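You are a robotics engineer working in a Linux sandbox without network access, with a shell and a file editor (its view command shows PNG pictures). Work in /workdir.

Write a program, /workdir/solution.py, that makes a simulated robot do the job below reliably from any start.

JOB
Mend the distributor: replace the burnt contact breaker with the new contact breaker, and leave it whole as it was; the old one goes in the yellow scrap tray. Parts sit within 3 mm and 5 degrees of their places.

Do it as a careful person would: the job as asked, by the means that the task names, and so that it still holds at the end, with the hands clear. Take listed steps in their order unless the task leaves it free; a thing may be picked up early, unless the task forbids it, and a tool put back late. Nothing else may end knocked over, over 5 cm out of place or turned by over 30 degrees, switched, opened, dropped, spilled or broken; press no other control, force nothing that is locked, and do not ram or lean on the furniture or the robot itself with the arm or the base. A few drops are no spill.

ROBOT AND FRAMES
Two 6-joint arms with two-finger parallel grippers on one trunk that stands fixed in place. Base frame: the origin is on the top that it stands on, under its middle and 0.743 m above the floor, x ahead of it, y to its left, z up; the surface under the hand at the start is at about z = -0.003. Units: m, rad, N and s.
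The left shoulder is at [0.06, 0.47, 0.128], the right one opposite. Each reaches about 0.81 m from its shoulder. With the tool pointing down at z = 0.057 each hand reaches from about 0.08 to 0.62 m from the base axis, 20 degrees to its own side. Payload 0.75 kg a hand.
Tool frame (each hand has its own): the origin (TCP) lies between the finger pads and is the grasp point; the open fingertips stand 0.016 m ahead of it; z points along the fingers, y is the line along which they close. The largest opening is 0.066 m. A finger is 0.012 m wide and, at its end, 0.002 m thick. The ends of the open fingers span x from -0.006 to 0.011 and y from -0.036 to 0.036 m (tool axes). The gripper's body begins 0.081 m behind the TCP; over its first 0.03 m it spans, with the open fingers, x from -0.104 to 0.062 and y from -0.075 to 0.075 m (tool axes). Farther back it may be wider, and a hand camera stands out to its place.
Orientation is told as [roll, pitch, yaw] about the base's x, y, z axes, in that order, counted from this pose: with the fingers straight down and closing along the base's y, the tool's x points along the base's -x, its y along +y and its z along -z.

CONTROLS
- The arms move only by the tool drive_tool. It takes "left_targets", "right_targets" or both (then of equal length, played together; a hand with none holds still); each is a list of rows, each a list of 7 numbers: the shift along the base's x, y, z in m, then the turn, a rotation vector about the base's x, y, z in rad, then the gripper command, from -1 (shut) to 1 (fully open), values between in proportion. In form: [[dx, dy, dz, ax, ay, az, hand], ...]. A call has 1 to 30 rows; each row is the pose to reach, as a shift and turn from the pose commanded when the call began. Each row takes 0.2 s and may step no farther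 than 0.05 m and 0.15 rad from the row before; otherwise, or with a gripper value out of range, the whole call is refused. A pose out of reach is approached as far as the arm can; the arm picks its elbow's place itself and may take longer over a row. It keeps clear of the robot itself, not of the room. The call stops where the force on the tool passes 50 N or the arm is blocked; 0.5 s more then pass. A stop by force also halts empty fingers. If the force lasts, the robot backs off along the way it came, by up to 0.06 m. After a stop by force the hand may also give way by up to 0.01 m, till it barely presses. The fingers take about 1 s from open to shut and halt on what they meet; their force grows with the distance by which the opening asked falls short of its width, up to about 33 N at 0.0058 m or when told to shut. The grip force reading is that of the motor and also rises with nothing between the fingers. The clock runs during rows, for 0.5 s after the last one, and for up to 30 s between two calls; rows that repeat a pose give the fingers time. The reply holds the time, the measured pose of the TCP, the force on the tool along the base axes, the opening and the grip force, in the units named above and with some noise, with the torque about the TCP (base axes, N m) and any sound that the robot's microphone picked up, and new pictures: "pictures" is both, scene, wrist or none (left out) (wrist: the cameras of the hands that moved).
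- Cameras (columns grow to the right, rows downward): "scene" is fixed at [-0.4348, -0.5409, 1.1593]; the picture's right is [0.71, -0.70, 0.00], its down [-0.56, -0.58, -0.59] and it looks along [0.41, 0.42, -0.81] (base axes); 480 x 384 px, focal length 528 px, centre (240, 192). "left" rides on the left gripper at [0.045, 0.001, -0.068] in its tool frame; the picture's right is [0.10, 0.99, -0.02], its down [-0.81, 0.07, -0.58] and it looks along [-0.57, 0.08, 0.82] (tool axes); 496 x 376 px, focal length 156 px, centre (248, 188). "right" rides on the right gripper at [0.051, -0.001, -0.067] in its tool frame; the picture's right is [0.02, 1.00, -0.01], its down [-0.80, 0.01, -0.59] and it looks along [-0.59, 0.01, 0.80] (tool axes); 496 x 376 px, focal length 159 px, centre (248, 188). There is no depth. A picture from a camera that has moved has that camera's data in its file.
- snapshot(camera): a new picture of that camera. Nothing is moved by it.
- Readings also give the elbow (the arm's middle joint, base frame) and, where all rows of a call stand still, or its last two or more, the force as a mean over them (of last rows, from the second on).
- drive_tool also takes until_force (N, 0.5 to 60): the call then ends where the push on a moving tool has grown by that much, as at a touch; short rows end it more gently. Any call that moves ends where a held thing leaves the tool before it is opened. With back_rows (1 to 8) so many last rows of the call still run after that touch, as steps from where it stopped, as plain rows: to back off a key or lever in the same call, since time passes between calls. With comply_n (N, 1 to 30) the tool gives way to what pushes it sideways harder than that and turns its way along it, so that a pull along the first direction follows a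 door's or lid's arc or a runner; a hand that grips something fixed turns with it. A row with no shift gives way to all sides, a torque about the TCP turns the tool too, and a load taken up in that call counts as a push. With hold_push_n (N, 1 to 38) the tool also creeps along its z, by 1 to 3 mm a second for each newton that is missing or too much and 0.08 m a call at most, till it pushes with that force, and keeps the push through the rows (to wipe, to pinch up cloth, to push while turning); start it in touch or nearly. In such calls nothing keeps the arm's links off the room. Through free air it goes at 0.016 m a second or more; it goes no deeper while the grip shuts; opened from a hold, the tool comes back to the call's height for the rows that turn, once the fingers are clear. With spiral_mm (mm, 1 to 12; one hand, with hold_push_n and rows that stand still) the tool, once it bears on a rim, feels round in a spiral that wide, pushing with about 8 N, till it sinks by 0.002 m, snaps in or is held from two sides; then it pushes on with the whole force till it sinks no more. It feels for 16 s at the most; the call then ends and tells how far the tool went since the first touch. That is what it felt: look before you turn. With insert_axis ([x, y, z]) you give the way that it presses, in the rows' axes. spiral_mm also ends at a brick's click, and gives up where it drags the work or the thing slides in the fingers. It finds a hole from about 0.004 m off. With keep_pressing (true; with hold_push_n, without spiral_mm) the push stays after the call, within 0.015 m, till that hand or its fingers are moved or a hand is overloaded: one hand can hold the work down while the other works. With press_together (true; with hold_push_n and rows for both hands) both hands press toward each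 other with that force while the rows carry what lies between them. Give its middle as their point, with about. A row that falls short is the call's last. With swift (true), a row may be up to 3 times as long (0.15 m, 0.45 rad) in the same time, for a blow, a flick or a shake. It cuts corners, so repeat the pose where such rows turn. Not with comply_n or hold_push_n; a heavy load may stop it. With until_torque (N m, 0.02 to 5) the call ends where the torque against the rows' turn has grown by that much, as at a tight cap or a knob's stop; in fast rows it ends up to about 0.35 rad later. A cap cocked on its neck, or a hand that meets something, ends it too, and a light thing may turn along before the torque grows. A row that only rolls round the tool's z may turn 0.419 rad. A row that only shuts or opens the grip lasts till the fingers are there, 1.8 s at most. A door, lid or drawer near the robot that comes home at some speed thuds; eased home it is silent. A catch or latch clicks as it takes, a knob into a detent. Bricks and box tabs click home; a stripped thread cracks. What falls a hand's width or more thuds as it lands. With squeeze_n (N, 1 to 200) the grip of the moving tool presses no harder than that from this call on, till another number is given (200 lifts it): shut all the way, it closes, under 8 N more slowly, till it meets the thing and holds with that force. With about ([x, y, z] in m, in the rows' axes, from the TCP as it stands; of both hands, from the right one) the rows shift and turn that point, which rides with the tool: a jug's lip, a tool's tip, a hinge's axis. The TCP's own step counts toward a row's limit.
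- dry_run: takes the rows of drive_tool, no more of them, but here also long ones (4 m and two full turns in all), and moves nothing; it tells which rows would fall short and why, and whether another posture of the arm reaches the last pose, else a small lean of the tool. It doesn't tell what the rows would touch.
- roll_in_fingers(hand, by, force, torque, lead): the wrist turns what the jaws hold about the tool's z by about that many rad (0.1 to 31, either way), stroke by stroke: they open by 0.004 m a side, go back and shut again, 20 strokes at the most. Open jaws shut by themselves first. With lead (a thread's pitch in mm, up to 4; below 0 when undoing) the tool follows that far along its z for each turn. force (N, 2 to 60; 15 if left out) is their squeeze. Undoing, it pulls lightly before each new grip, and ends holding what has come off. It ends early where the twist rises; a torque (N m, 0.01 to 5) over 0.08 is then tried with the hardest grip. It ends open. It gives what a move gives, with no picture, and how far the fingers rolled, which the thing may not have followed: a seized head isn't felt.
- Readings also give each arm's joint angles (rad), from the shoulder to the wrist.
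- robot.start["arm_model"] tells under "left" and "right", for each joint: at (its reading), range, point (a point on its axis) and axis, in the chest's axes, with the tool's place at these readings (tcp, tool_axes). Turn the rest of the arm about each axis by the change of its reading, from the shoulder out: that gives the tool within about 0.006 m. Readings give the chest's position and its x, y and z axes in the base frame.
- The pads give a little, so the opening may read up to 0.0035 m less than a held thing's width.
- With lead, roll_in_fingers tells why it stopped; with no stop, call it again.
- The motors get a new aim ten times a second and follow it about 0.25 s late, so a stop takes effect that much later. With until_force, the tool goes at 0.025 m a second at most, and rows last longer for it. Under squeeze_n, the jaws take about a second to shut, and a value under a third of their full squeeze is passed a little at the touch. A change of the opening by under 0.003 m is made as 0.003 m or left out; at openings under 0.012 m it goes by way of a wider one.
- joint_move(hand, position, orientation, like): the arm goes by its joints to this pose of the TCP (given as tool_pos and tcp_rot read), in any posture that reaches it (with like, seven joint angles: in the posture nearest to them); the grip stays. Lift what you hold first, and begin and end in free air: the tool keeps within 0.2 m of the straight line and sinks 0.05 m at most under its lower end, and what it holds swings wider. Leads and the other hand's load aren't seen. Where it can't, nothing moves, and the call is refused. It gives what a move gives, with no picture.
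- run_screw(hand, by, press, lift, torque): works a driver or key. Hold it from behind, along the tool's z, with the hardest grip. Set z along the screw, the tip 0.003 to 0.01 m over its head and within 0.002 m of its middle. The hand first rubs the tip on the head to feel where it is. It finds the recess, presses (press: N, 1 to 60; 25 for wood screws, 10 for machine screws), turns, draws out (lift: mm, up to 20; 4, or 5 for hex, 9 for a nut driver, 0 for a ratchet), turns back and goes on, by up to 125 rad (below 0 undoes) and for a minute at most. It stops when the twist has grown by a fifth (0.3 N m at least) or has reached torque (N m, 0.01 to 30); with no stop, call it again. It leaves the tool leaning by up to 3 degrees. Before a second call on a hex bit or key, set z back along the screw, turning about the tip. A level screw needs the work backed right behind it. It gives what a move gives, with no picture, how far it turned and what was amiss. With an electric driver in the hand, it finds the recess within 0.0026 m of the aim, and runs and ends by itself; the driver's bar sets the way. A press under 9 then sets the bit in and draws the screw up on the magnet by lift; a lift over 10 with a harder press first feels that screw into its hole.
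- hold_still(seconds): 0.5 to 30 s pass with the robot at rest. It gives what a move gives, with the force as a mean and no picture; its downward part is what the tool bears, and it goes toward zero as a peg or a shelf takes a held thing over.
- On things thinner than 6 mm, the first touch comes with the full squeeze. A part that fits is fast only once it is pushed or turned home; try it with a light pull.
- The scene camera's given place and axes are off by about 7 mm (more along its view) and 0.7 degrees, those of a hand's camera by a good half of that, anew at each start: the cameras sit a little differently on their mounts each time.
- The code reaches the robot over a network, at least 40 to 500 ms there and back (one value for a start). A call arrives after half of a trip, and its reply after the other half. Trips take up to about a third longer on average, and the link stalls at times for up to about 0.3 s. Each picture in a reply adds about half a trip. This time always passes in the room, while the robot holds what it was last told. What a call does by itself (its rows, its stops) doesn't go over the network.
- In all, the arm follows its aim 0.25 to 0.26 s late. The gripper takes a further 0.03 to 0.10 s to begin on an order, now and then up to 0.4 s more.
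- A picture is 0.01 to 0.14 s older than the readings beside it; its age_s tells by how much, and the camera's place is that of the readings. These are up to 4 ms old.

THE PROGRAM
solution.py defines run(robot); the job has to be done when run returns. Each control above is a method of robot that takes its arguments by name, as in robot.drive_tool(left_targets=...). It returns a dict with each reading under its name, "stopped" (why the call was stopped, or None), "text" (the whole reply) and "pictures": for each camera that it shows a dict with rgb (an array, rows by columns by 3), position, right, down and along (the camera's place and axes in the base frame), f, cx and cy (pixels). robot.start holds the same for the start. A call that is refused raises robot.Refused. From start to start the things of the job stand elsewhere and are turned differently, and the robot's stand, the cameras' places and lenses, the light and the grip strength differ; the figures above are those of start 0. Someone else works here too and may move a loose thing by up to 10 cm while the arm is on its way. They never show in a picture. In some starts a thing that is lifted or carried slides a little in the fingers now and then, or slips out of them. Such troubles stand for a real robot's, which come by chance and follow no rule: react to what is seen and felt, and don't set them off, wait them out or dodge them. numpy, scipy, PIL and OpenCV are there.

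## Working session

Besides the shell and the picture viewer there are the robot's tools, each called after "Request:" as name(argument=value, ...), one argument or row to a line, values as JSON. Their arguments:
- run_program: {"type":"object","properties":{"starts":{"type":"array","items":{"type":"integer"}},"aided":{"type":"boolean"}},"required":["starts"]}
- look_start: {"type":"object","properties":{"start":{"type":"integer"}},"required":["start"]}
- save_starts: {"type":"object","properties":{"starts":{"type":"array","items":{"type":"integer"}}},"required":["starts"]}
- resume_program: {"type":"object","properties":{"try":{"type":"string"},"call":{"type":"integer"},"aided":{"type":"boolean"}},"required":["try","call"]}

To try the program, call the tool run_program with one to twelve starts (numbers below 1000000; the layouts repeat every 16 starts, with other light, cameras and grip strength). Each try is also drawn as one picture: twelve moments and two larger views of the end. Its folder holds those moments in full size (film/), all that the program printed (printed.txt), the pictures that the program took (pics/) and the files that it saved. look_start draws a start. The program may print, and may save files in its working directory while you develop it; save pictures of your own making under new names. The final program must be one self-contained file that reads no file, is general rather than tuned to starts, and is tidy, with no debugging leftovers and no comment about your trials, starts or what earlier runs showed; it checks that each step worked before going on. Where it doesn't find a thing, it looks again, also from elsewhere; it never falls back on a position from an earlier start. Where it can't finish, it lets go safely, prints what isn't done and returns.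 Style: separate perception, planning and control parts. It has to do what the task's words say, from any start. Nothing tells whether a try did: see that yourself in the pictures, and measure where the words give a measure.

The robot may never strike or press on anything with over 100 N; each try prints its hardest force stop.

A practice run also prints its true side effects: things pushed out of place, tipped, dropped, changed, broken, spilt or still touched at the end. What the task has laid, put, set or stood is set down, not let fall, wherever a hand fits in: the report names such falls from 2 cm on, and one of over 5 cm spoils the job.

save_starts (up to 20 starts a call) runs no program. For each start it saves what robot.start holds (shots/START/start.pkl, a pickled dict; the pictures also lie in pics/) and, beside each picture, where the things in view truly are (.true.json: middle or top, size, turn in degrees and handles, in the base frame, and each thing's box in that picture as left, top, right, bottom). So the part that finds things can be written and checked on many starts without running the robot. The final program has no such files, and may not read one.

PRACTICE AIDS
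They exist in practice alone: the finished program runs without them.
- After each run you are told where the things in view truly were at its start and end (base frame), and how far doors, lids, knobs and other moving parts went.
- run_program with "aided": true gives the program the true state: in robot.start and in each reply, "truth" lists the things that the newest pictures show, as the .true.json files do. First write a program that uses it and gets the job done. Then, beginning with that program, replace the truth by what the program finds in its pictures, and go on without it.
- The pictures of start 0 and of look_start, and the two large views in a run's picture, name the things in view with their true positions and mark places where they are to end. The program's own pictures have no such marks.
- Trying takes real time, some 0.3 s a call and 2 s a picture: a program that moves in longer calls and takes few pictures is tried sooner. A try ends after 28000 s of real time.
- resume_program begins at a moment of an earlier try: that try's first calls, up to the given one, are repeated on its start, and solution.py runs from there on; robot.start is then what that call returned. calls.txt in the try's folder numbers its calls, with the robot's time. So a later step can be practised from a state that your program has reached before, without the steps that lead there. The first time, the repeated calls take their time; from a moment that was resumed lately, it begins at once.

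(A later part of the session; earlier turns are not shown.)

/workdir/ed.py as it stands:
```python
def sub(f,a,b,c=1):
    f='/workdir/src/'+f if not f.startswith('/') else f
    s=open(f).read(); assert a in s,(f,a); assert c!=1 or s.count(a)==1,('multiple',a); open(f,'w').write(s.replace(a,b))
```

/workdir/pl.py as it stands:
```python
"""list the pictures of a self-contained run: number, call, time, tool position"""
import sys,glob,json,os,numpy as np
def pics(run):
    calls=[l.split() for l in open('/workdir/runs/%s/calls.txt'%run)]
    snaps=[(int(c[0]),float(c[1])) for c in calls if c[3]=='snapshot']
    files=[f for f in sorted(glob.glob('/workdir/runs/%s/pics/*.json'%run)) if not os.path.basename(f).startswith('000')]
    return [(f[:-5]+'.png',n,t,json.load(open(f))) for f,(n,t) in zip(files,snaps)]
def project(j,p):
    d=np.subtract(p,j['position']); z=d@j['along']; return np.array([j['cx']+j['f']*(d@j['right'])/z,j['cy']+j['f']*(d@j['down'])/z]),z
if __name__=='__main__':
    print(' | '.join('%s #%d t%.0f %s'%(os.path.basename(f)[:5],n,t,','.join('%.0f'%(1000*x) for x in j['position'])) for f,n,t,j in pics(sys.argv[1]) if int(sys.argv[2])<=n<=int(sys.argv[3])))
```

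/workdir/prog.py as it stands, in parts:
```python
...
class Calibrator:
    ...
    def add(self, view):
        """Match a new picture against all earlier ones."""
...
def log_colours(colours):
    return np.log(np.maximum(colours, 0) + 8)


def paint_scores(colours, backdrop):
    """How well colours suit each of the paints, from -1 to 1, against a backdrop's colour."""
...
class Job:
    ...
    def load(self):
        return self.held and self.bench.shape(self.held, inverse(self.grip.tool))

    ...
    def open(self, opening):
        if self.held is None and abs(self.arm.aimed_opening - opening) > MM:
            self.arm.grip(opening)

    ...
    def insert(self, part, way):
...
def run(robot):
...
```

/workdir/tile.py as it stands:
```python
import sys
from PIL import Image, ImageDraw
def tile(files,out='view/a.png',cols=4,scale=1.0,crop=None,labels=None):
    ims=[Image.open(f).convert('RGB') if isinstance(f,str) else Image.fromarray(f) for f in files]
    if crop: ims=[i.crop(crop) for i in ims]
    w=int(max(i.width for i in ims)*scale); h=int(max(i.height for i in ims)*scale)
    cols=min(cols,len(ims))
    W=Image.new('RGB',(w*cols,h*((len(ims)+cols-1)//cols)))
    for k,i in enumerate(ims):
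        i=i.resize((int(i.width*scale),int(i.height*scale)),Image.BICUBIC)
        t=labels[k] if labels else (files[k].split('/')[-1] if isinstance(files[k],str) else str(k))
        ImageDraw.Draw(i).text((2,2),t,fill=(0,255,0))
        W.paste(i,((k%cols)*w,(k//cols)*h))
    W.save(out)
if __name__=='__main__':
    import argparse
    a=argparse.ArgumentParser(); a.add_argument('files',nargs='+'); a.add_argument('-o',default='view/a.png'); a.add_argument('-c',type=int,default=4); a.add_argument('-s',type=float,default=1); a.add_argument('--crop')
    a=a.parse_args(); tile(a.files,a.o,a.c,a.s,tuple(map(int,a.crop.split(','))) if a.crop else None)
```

```bash
cd /workdir && python - <<'E'
from ed import sub
sub('/workdir/pl.py',"    return [(f[:-5]","    files.sort(key=lambda f:int(os.path.basename(f).split('_')[0]))\n    return [(f[:-5]")
sub('/workdir/pl.py',"[:5]","[:6]")
E
python pl.py 038_start204 1290 1630
```

```text
1364_l #1297 t2326 37,33,207 | 1366_l #1299 t2332 80,118,210 | 1370_l #1303 t2340 166,18,213 | 1373_l #1306 t2349 54,366,203 | 1376_l #1309 t2355 82,151,115 | 1379_l #1312 t2363 126,234,116 | 1382_l #1314 t2368 223,180,117 | 1385_l #1317 t2374 176,210,113 | 1391_l #1323 t2379 176,209,102 | 1410_l #1342 t2399 177,211,100 | 1414_l #1346 t2407 77,115,228 | 1420_l #1352 t2413 76,115,213 | 1439_l #1371 t2432 76,115,195 | 1450_l #1382 t2444 76,114,229 | 1460_l #1392 t2454 77,116,208 | 1474_l #1406 t2468 77,116,194 | 1485_l #1417 t2480 77,115,229 | 1503_l #1434 t2498 77,116,207 | 1537_l #1468 t2538 4,8,235 | 1539_l #1470 t2544 82,111,234 | 1541_l #1472 t2550 167,12,238 | 1570_l #1501 t2591 168,11,241 | 1572_l #1503 t2596 109,106,237 | 1575_l #1506 t2604 4,7,235 | 1578_l #1509 t2609 -31,205,175 | 1581_l #1512 t2617 100,342,176 | 1585_l #1515 t2624 235,208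,177 | 1590_l #1520 t2636 74,328,167 | 1601_l #1531 t2647 75,327,137 | 1620_l #1550 t2667 74,327,131 | 1623_l #1553 t2673 76,114,273 | 1646_l #1576 t2697 77,114,214 | 1676_l #1606 t2734 4,12,265 | 1678_l #1608 t2740 82,119,264 | 1681_l #1611 t2747 220,-12,267 | 1686_r #1615 t2765 61,-235,145 | 1688_r #1617 t2772 37,-115,111 | 1691_r #1620 t2780 89,-243,115 | 1694_r #1623 t2787 163,-143,113
```

```bash
cd /workdir && python tile.py $(for n in 1410 1414 1420 1439 1450 1460 1474 1485 1503 1537 1539 1541 1570 1572 1575; do echo runs/038_start204/pics/${n}_left.png; done) -c 5 -s 2.2 --crop 188,130,308,270; sed -n '1352,1470p' runs/038_start204/calls.txt | awk '{printf "%s:%s%s ",$1,$2,($4=="snapshot"?"S":"")}'
```

```text
1352:2412.8S 1353:2414.1 1354:2415.1 1355:2416.1 1356:2417.2 1357:2418.2 1358:2419.3 1359:2420.3 1360:2421.4 1361:2422.4 1362:2423.5 1363:2424.5 1364:2425.6 1365:2426.6 1366:2427.7 1367:2428.7 1368:2429.8 1369:2430.8 1370:2432.2 1371:2432.4S 1372:2434.6 1373:2435.6 1374:2436.7 1375:2437.7 1376:2438.8 1377:2439.8 1378:2440.8 1379:2441.9 1380:2442.9 1381:2444.2 1382:2444.3S 1383:2445.7 1384:2446.7 1385:2447.8 1386:2448.8 1387:2449.9 1388:2451.0 1389:2452.0 1390:2453.1 1391:2454.1 1392:2454.3S 1393:2455.6 1394:2456.6 1395:2457.7 1396:2458.8 1397:2459.9 1398:2460.9 1399:2462.0 1400:2463.0 1401:2464.1 1402:2465.2 1403:2466.2 1404:2467.2 1405:2468.3 1406:2468.5S 1407:2470.2 1408:2471.2 1409:2472.3 1410:2473.3 1411:2474.4 1412:2475.4 1413:2476.4 1414:2477.5 1415:2478.5 1416:2479.8 1417:2479.9S 1418:2481.3 1419:2482.4 1420:2483.4 1421:2484.5 1422:2485.5 1423:2486.6 1424:2487.6 1425:2488.7 1426:2489.8 1427:2491.2 1428:2492.2 1429:2493.3 1430:2494.3 1431:2495.4 1432:2496.4 1433:2497.5 1434:2497.6S 1435:2498.9 1436:2500.0 1437:2501.1 1438:2502.1 1439:2503.2 1440:2504.2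 1441:2505.3 1442:2506.3 1443:2507.4 1444:2508.4 1445:2509.5 1446:2510.6 1447:2511.6 1448:2512.7 1449:2513.7 1450:2515.2 1451:2516.2 1452:2517.2 1453:2518.3 1454:2519.4 1455:2520.4 1456:2521.5 1457:2522.6 1458:2523.6 1459:2524.7 1460:2526.1 1461:2527.1 1462:2528.2 1463:2529.2 1464:2530.3 1465:2531.3 1466:2536.8 1467:2538.4 1468:2538.5S 1469:2544.1 1470:2544.3S 
```

View /workdir/view/a.png

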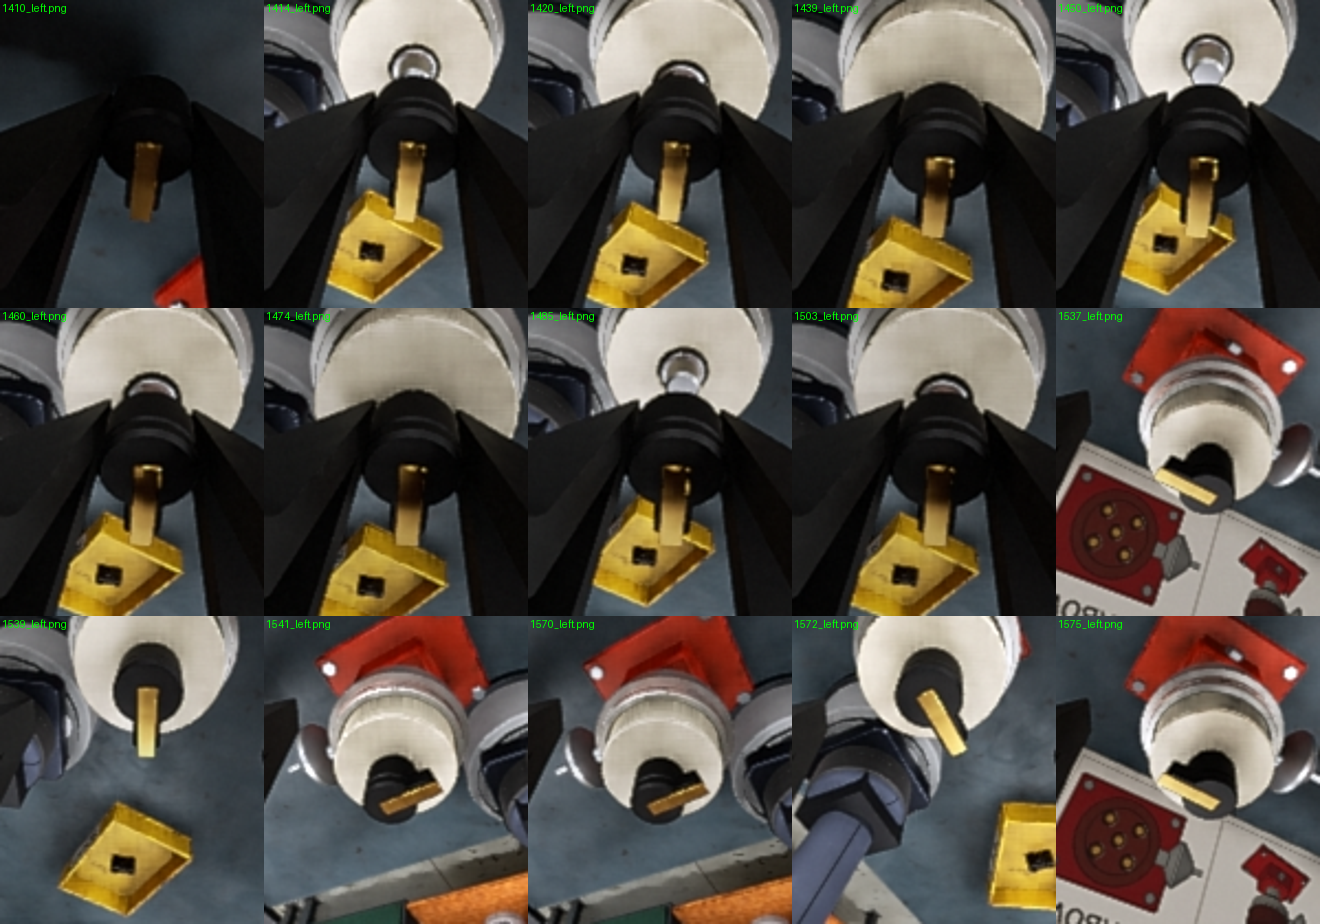

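```bash
cd /workdir && python pl.py 038_start206 64 420 | tr '|' '\n' | awk '{printf "%s ",$0} END{print ""}' | cut -c1-3000
```

```text
083_le #66 t153 9,-27,263   086_le #69 t160 132,98,274   090_le #72 t168 264,-22,264   095_le #76 t181 123,92,259   111_le #90 t197 122,93,233   138_le #115 t225 122,92,262   147_le #123 t239 143,322,360   150_le #125 t243 117,198,380   152_le #127 t245 170,112,384   154_le #129 t249 94,135,324   156_le #131 t253 119,190,326   159_le #133 t256 193,164,306   161_le #135 t261 120,105,298   163_le #137 t265 64,46,290   165_le #139 t269 107,47,298   168_le #141 t273 31,198,311   170_le #143 t277 58,259,268   172_le #145 t279 56,301,369   175_ri #148 t285 142,-330,362   178_ri #150 t289 115,-204,380   180_ri #152 t291 169,-118,383   182_ri #154 t295 96,-140,322   184_ri #156 t298 122,-191,327   186_ri #158 t302 198,-161,307   189_ri #160 t307 125,-108,297   191_ri #162 t311 63,-51,291   193_ri #164 t315 103,-50,300   195_ri #166 t319 28,-203,308   197_ri #168 t323 60,-263,271   200_ri #170 t326 56,-308,369   203_le #173 t334 8,-28,320   205_le #175 t338 4,118,322   208_le #177 t342 132,138,323   210_le #179 t348 263,-23,319   213_le #181 t376 336,109,251   215_le #183 t381 186,194,233   217_le #185 t385 59,176,233   220_le #188 t392 193,-41,229   225_le #192 t420 124,84,176   228_le #195 t428 195,180,179   230_le #197 t430 192,277,178   234_le #200 t438 275,87,173   239_le #204 t468 168,226,122   245_le #210 t474 172,223,111   267_le #231 t499 178,209,96   277_le #240 t519 88,302,105   308_le #270 t559 171,150,175   310_le #272 t563 43,223,176   312_le #274 t569 138,339,179   316_le #277 t577 312,301,174   323_le #283 t612 41,273,63   332_le #292 t622 56,278,52   351_le #310 t642 71,283,57   355_le #314 t653 135,263,153   358_le #317 t664 180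,247,154   390_le #348 t709 222,46,234   393_le #350 t715 109,84,236   395_le #352 t721 92,-34,236   398_le #355 t731 125,93,236   406_le #363 t739 123,93,226   423_le #379 t758 123,91,224   429_le #385 t766 138,339,206   431_le #387 t772 290,373,203   434_le #390 t779 158,230,101   460_le #415 t813 221,52,213   464_le #419 t821 131,98,220 
```

View /workdir/runs/038_start206/film.png

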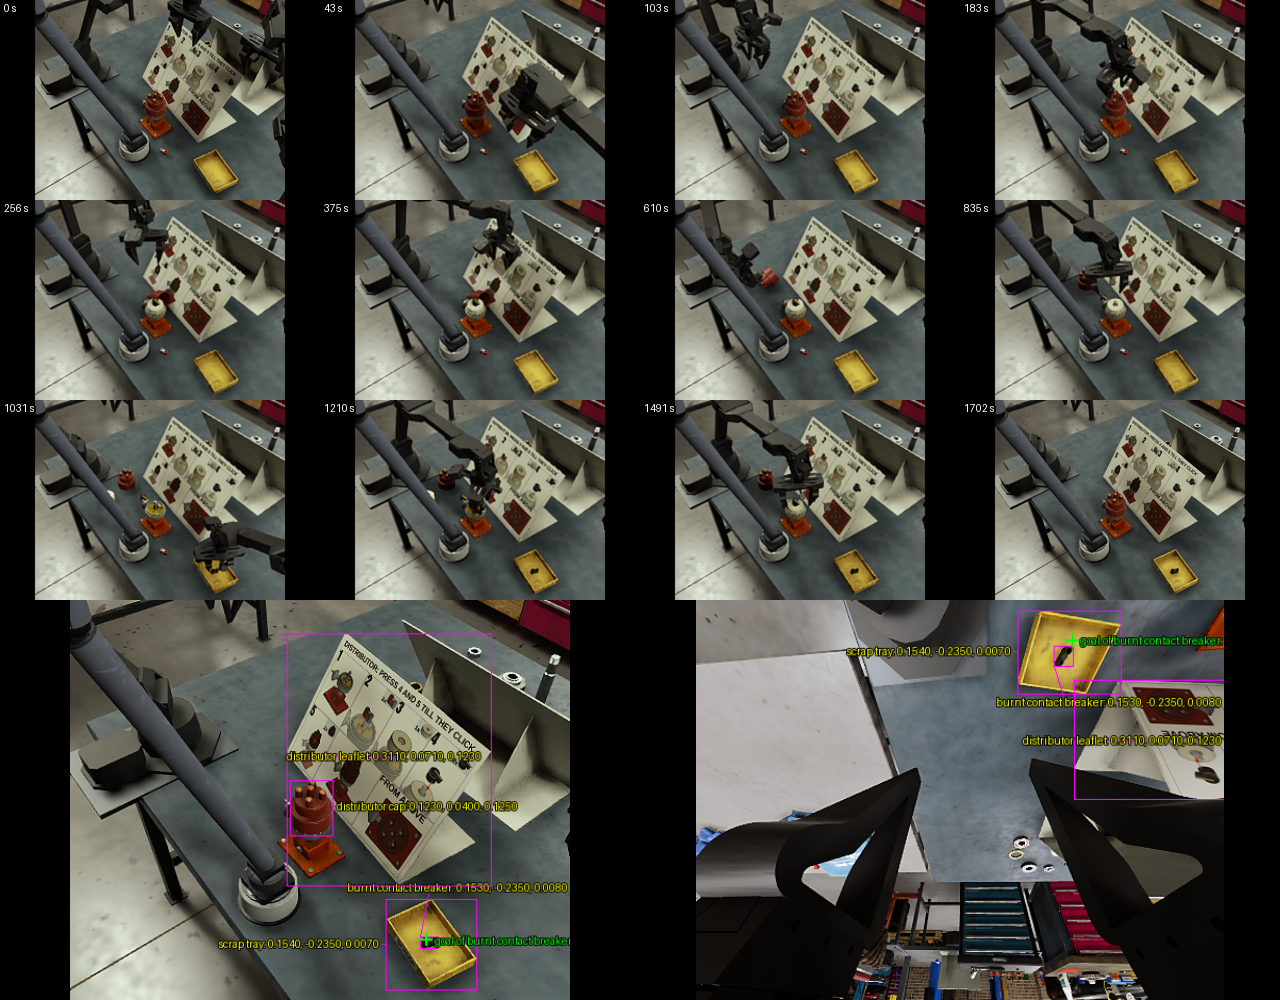

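```bash
cd /workdir && cat > cz.py <<'E'
from pl import *
from PIL import Image
from tile import tile
def crop(f,j,p,r,px=330,gain=1.0):
    (u,v),z=project(j,p); h=j['f']*r/z
    im=Image.open(f).convert('RGB').transform((px,px),Image.EXTENT,(u-h,v-h,u+h,v+h),Image.BICUBIC)
    return np.uint8(255*(np.array(im)/255)**(1/gain))
E
python - <<'E'
from cz import *
P={os.path.basename(f)[:3]:(f,j) for f,n,t,j in pics('038_start206')}
L=[(k,[.123,.04,.125]) for k in('083','086','090','095')]+[(k,[.195,.135,.03]) for k in('225','228','230','234','239')]+[(k,[.18,.27,.03]) for k in('308','312','316')]
tile([crop(*P[k],p,.06,gain=1.5) for k,p in L],labels=[k for k,p in L])
E
```

```text
(no output)
```

View /workdir/view/a.png

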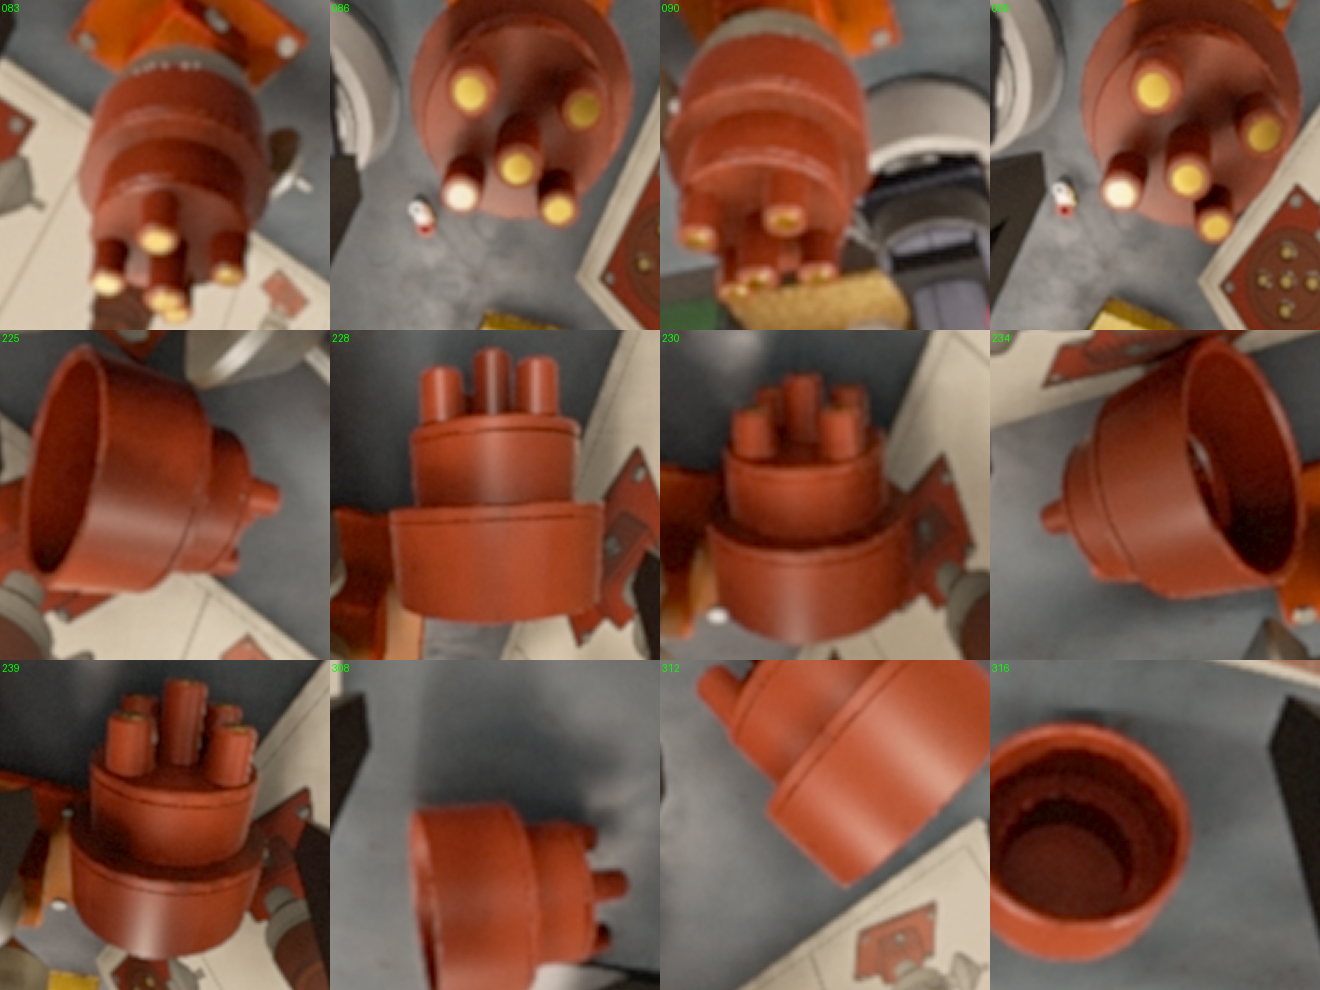

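```bash
cd /workdir && cat > t78.py <<'E'
from cz import *
C={200:(.13,.079,.128),201:(.112,.074,.125),202:(.116,.023,.126),203:(.121,.077,.124),204:(.083,.066,.122),205:(.143,.07,.122),206:(.123,.04,.125),207:(.1,.064,.129),208:(.114,.064,.123),209:(.148,.026,.132),210:(.137,.081,.132),211:(.12,-.028,.134)}
if __name__=='__main__':
  I=[];L=[]
  for s,c in C.items():
    P=[x for x in pics('038_start%d'%s) if 64<x[1]<76]
    f,n,t,j=min(P,key=lambda x:x[3]['position'][0])
    I.append(crop(f,j,np.add(c,[-.02,0,-.02]),.04,gain=1.3)[::-1,::-1]); L.append('%d %s'%(s,j['position']))
  tile(I,labels=L)
E
python t78.py
```

```text
(no output)
```

View /workdir/view/a.png

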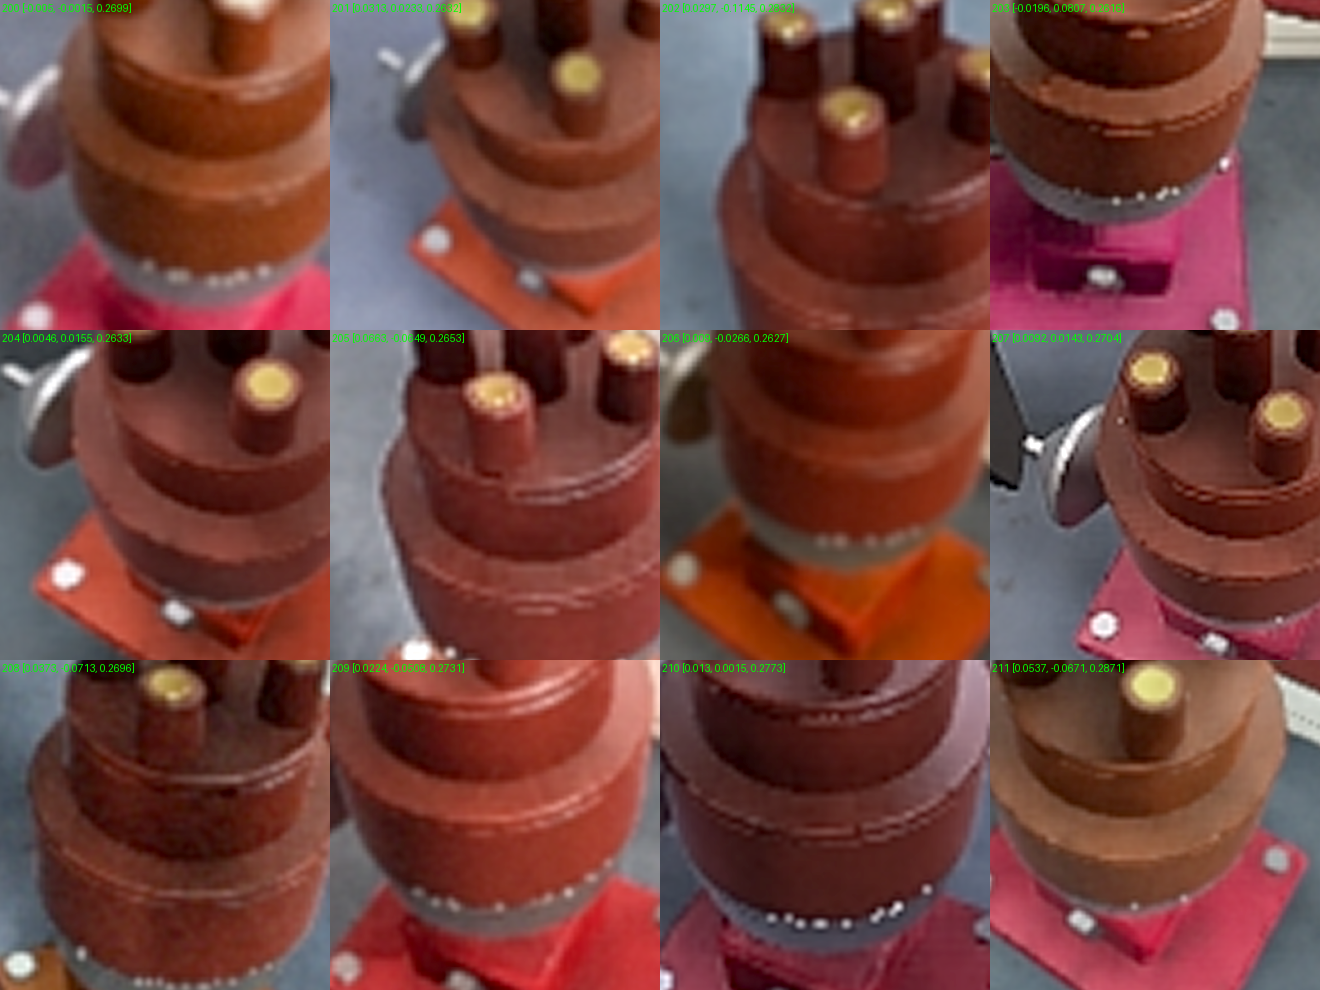

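Request:
save_starts(
  starts=[300,301,302,303,304,305,306,307,308,309,310,311,312,313,314,315,316,317,318,319],
)

```text
shots/300: start.pkl, pics/000_scene.true.json, pics/000_right.true.json, pics/000_left.true.json
shots/301: start.pkl, pics/000_scene.true.json, pics/000_right.true.json, pics/000_left.true.json
shots/302: start.pkl, pics/000_scene.true.json, pics/000_right.true.json, pics/000_left.true.json
shots/303: start.pkl, pics/000_scene.true.json, pics/000_right.true.json, pics/000_left.true.json
shots/304: start.pkl, pics/000_scene.true.json, pics/000_right.true.json, pics/000_left.true.json
shots/305: start.pkl, pics/000_scene.true.json, pics/000_right.true.json, pics/000_left.true.json
shots/306: start.pkl, pics/000_scene.true.json, pics/000_right.true.json, pics/000_left.true.json
shots/307: start.pkl, pics/000_scene.true.json, pics/000_right.true.json, pics/000_left.true.json
shots/308: start.pkl, pics/000_scene.true.json, pics/000_right.true.json, pics/000_left.true.json
shots/309: start.pkl, pics/000_scene.true.json, pics/000_right.true.json, pics/000_left.true.json
shots/310: start.pkl, pics/000_scene.true.json, pics/000_right.true.json, pics/000_left.true.json
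shots/311: start.pkl, pics/000_scene.true.json, pics/000_right.true.json, pics/000_left.true.json
shots/312: start.pkl, pics/000_scene.true.json, pics/000_right.true.json, pics/000_left.true.json
shots/313: start.pkl, pics/000_scene.true.json, pics/000_right.true.json, pics/000_left.true.json
shots/314: start.pkl, pics/000_scene.true.json, pics/000_right.true.json, pics/000_left.true.json
shots/315: start.pkl, pics/000_scene.true.json, pics/000_right.true.json, pics/000_left.true.json
shots/316: start.pkl, pics/000_scene.true.json, pics/000_right.true.json, pics/000_left.true.json
shots/317: start.pkl, pics/000_scene.true.json, pics/000_right.true.json, pics/000_left.true.json
shots/318: start.pkl, pics/000_scene.true.json, pics/000_right.true.json, pics/000_left.true.json
shots/319: start.pkl, pics/000_scene.true.json, pics/000_right.true.json, pics/000_left.true.json
```

```bash
cd /workdir; ls shots/300/pics; python -c "
import json;print(json.load(open('shots/300/pics/000_left.true.json')))" | cut -c1-900
```

```text
000_left.json
000_left.png
000_left.true.json
000_right.json
000_right.png
000_right.true.json
000_scene.json
000_scene.png
000_scene.true.json
{'time_s': 0.0, 'things': [{'name': 'contact breaker', 'centre': [0.142, 0.019, 0.0], 'size': [0.027, 0.012, 0.017], 'yaw': -73.0, 'tilt': 0, 'foot_top_z': [-0.009, 0.008]}, {'name': 'distributor cap', 'centre': [0.083, 0.066, 0.122], 'size': [0.078, 0.078, 0.081], 'yaw': -87.0, 'tilt': 0, 'foot_top_z': [0.082, 0.163]}, {'name': 'yellow scrap tray', 'top': [0.077, -0.185, -0.005], 'size': [0.114, 0.078], 'yaw': -117.0}, {'name': 'distributor leaflet', 'centre': [0.273, 0.213, 0.116], 'size': [0.396, 0.181, 0.25], 'yaw': -85.0, 'tilt': 0, 'foot_top_z': [-0.009, 0.241], 'box': [94, 0, 496, 189]}, {'name': 'mainshaft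 leaflet', 'centre': [0.529, 0.103, 0.116], 'size': [0.396, 0.181, 0.25], 'yaw': 75.0, 'tilt': 0, 'foot_top_z': [-0.009, 0.241], 'box': [117, 164, 324, 266]}, {'name': 'scrap tray', 'centre': [0.077, -0.185, 0.004], 'size': [0.124, 0.087, 0.026], 'yaw': -117.0, 'tilt': 0, 'foot_
```

```bash
cd /workdir && cat > t79.py <<'E'
from prog import *
import glob,json,pickle,sys
from pl import project
from PIL import Image
def vals(s):
    out={}
    for cam in('scene','left','right'):
        j=json.load(open('shots/%d/pics/000_%s.json'%(s,cam))); T={t['name']:t for t in json.load(open('shots/%d/pics/000_%s.true.json'%(s,cam)))['things']}
        im=np.array(Image.open('shots/%d/pics/000_%s.png'%(s,cam)).convert('RGB'),float); L=log_colours(im)
        for name,k in(('distributor cap','cap'),('scrap tray','tray'),('distributor leaflet','white')):
            t=T.get(name)
            if not t or 'box' not in t: continue
            a,b,c,d=t['box']; px=L[b:d,a:c].reshape(-1,3)
            if len(px)<50: continue
            r,y=px[:,0]-px[:,1],px[:,1]-px[:,2]
            key={'cap':r+y*.5,'tray':y,'white':px.sum(1)}[k]; m=(key>np.percentile(key,60))&(key<=np.percentile(key,90))
            out[cam,k]=np.median(r[m]),np.median(y[m]),np.median(np.exp(px[m].mean(1)))
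    return out
if __name__=='__main__':
    S=sorted(int(d.split('/')[1]) for d in glob.glob('shots/*')); V={s:vals(s) for s in S}
    for k in sorted({k for v in V.values() for k in v}):
        A=np.array([(s,*v[k]) for s,v in V.items() if k in v]); print(k,len(A),'red',np.percentile(A[:,1],[0,10,50,90,100]).round(2),'yel',np.percentile(A[:,2],[0,10,50,90,100]).round(2),'lum',np.percentile(A[:,3],[0,50,100]).round())
    E=[]
    for s,v in V.items():
        if ('scene','cap') in v and ('scene','white') in v:
            for cam in('left','right'):
                if (cam,'white') in v: E.append((*(np.array(v['scene','cap'])-v['scene','white']+v[cam,'white'])[:2].round(2),s,cam))
    for e in sorted(E)[:12]: print(*e)
E
python t79.py; python - <<'E'
import sys; sys.path.insert(0,'/workdir')
from t78 import *
from prog import log_colours,paint_scores
for s,c in C.items():
    P=[x for x in pics('038_start%d'%s) if 64<x[1]<76]; px=np.vstack([crop(f,j,np.add(c,[0,0,-.015]),.025,30).reshape(-1,3) for f,n,t,j in P]).astype(float); L=log_colours(px)
    print(s,'red %.2f yel %.2f score %.2f'%(np.median(L[:,0]-L[:,1]),np.median(L[:,1]-L[:,2]),paint_scores(px,np.array([100,100,100.]))[:,0].mean()))
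E
```

```text
('left', 'cap') 18 red [0.66 0.75 0.84 0.98 0.99] yel [0.16 0.19 0.36 0.5  0.52] lum [34. 63. 80.]
('left', 'tray') 17 red [0.08 0.13 0.2  0.31 0.45] yel [0.54 0.55 0.75 0.99 2.09] lum [ 63. 140. 194.]
('left', 'white') 43 red [-0.06 -0.02  0.03  0.12  0.14] yel [0.01 0.03 0.09 0.13 0.16] lum [139. 189. 237.]
('right', 'cap') 21 red [0.74 0.77 0.88 1.06 1.08] yel [0.03 0.16 0.32 0.48 0.75] lum [45. 59. 97.]
('right', 'tray') 33 red [0.07 0.11 0.24 0.32 0.36] yel [0.67 0.81 1.   1.17 1.25] lum [ 82. 126. 157.]
('right', 'white') 44 red [-0.06 -0.    0.06  0.13  0.18] yel [-0.03  0.02  0.07  0.13  0.18] lum [134. 182. 234.]
('scene', 'cap') 52 red [0.76 0.8  0.97 1.11 1.2 ] yel [0.   0.08 0.35 0.58 0.84] lum [25. 39. 72.]
('scene', 'tray') 39 red [0.1  0.12 0.2  0.27 0.41] yel [0.69 0.77 0.95 1.15 1.33] lum [ 84. 135. 177.]
('scene', 'white') 44 red [-0.07 -0.03  0.05  0.11  0.17] yel [-0.04  0.01  0.08  0.13  0.2 ] lum [128. 174. 221.]
0.68 0.43 23 left
0.75 0.42 23 right
0.79 0.35 10 right
0.81 0.63 317 left
0.82 0.54 1 left
0.83 0.46 22 right
0.84 0.42 10 left
0.84 0.49 22 left
0.85 0.61 28 left
0.86 0.23 8 right
0.86 0.25 5 right
0.86 0.58 1 right
200 red 0.77 yel 0.59 score 0.88
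201 red 0.70 yel 0.31 score 0.81
202 red 0.79 yel 0.17 score 0.63
203 red 0.69 yel 0.38 score 0.64
204 red 0.82 yel 0.19 score 0.92
205 red 0.81 yel 0.13 score 0.87
206 red 1.02 yel 0.48 score 0.78
207 red 0.78 yel 0.24 score 0.83
208 red 0.78 yel 0.23 score 0.81
209 red 0.93 yel 0.22 score 0.88
210 red 0.78 yel 0.08 score 0.85
211 red 0.55 yel 0.45 score 0.64
```

```bash
cd /workdir && cat > sheet.py <<'E'
"""before/after views of the distributor's insides, from a self-contained run's own pictures"""
from cz import *
import cv2
CAPS={8:(.13,.079,.128),9:(.112,.074,.125),10:(.116,.023,.126),11:(.121,.077,.124),12:(.083,.066,.122),13:(.143,.07,.122),14:(.123,.04,.125),15:(.1,.064,.129),0:(.114,.064,.123),1:(.148,.026,.132),2:(.137,.081,.132),3:(.12,-.028,.134)}
for k in range(4,8): CAPS[k]=[t['centre'] for t in json.load(open('/workdir/shots/%d/pics/000_scene.true.json'%k))['things'] if t['name']=='distributor cap'][0]
def groups(run):
    c=np.array(CAPS[int(run.split('start')[1])%16]); G=[]; last=None
    for x in pics(run):
        p=np.array(x[3]['position'])
        if x[1]<=64 or np.hypot(*(p-c)[:2])>.18 or not .17<p[2]<.30: last=None; continue
        if last is not None and x[1]-last[1]<=9 and np.linalg.norm(p-last[3]['position'])>.04: G[-1].append(x)
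        else: G.append([x])
        last=x
    return c,[g[:3] for g in G if 3<=len(g)<=5]
def top(x,c,z,px):
    f,n,t,j=x; g=np.linspace(.052,-.052,px); P=np.stack(np.broadcast_arrays(c[0]+g[:,None],c[1]+g[None],z),-1)
    d=P-j['position']; w=d@j['along']; u=j['cx']+j['f']*(d@j['right'])/w; v=j['cy']+j['f']*(d@j['down'])/w
    return cv2.remap(np.array(Image.open(f).convert('RGB')),np.float32(u),np.float32(v),cv2.INTER_CUBIC)
if __name__=='__main__':
    I=[];L=[];N=10;px=150
    for s in sys.argv[2:]:
        c,G=groups('%s_start%s'%(sys.argv[1],s)); G=G if len(G)<=N else G[:4]+G[4-N:]
        for g in G:
            x=min(g,key=lambda x:np.hypot(*(np.array(x[3]['position'])-c)[:2])); I.append(top(x,c,c[2]-.015,px)); L.append('%s #%d'%(s,x[1]))
        I+=[np.zeros((px,px,3),np.uint8)]*(N-len(G)); L+=['']*(N-len(G))
    tile(I,cols=N,labels=L)
E
python sheet.py 038 200 201 202 203 204 205
```

```text
(no output)
```

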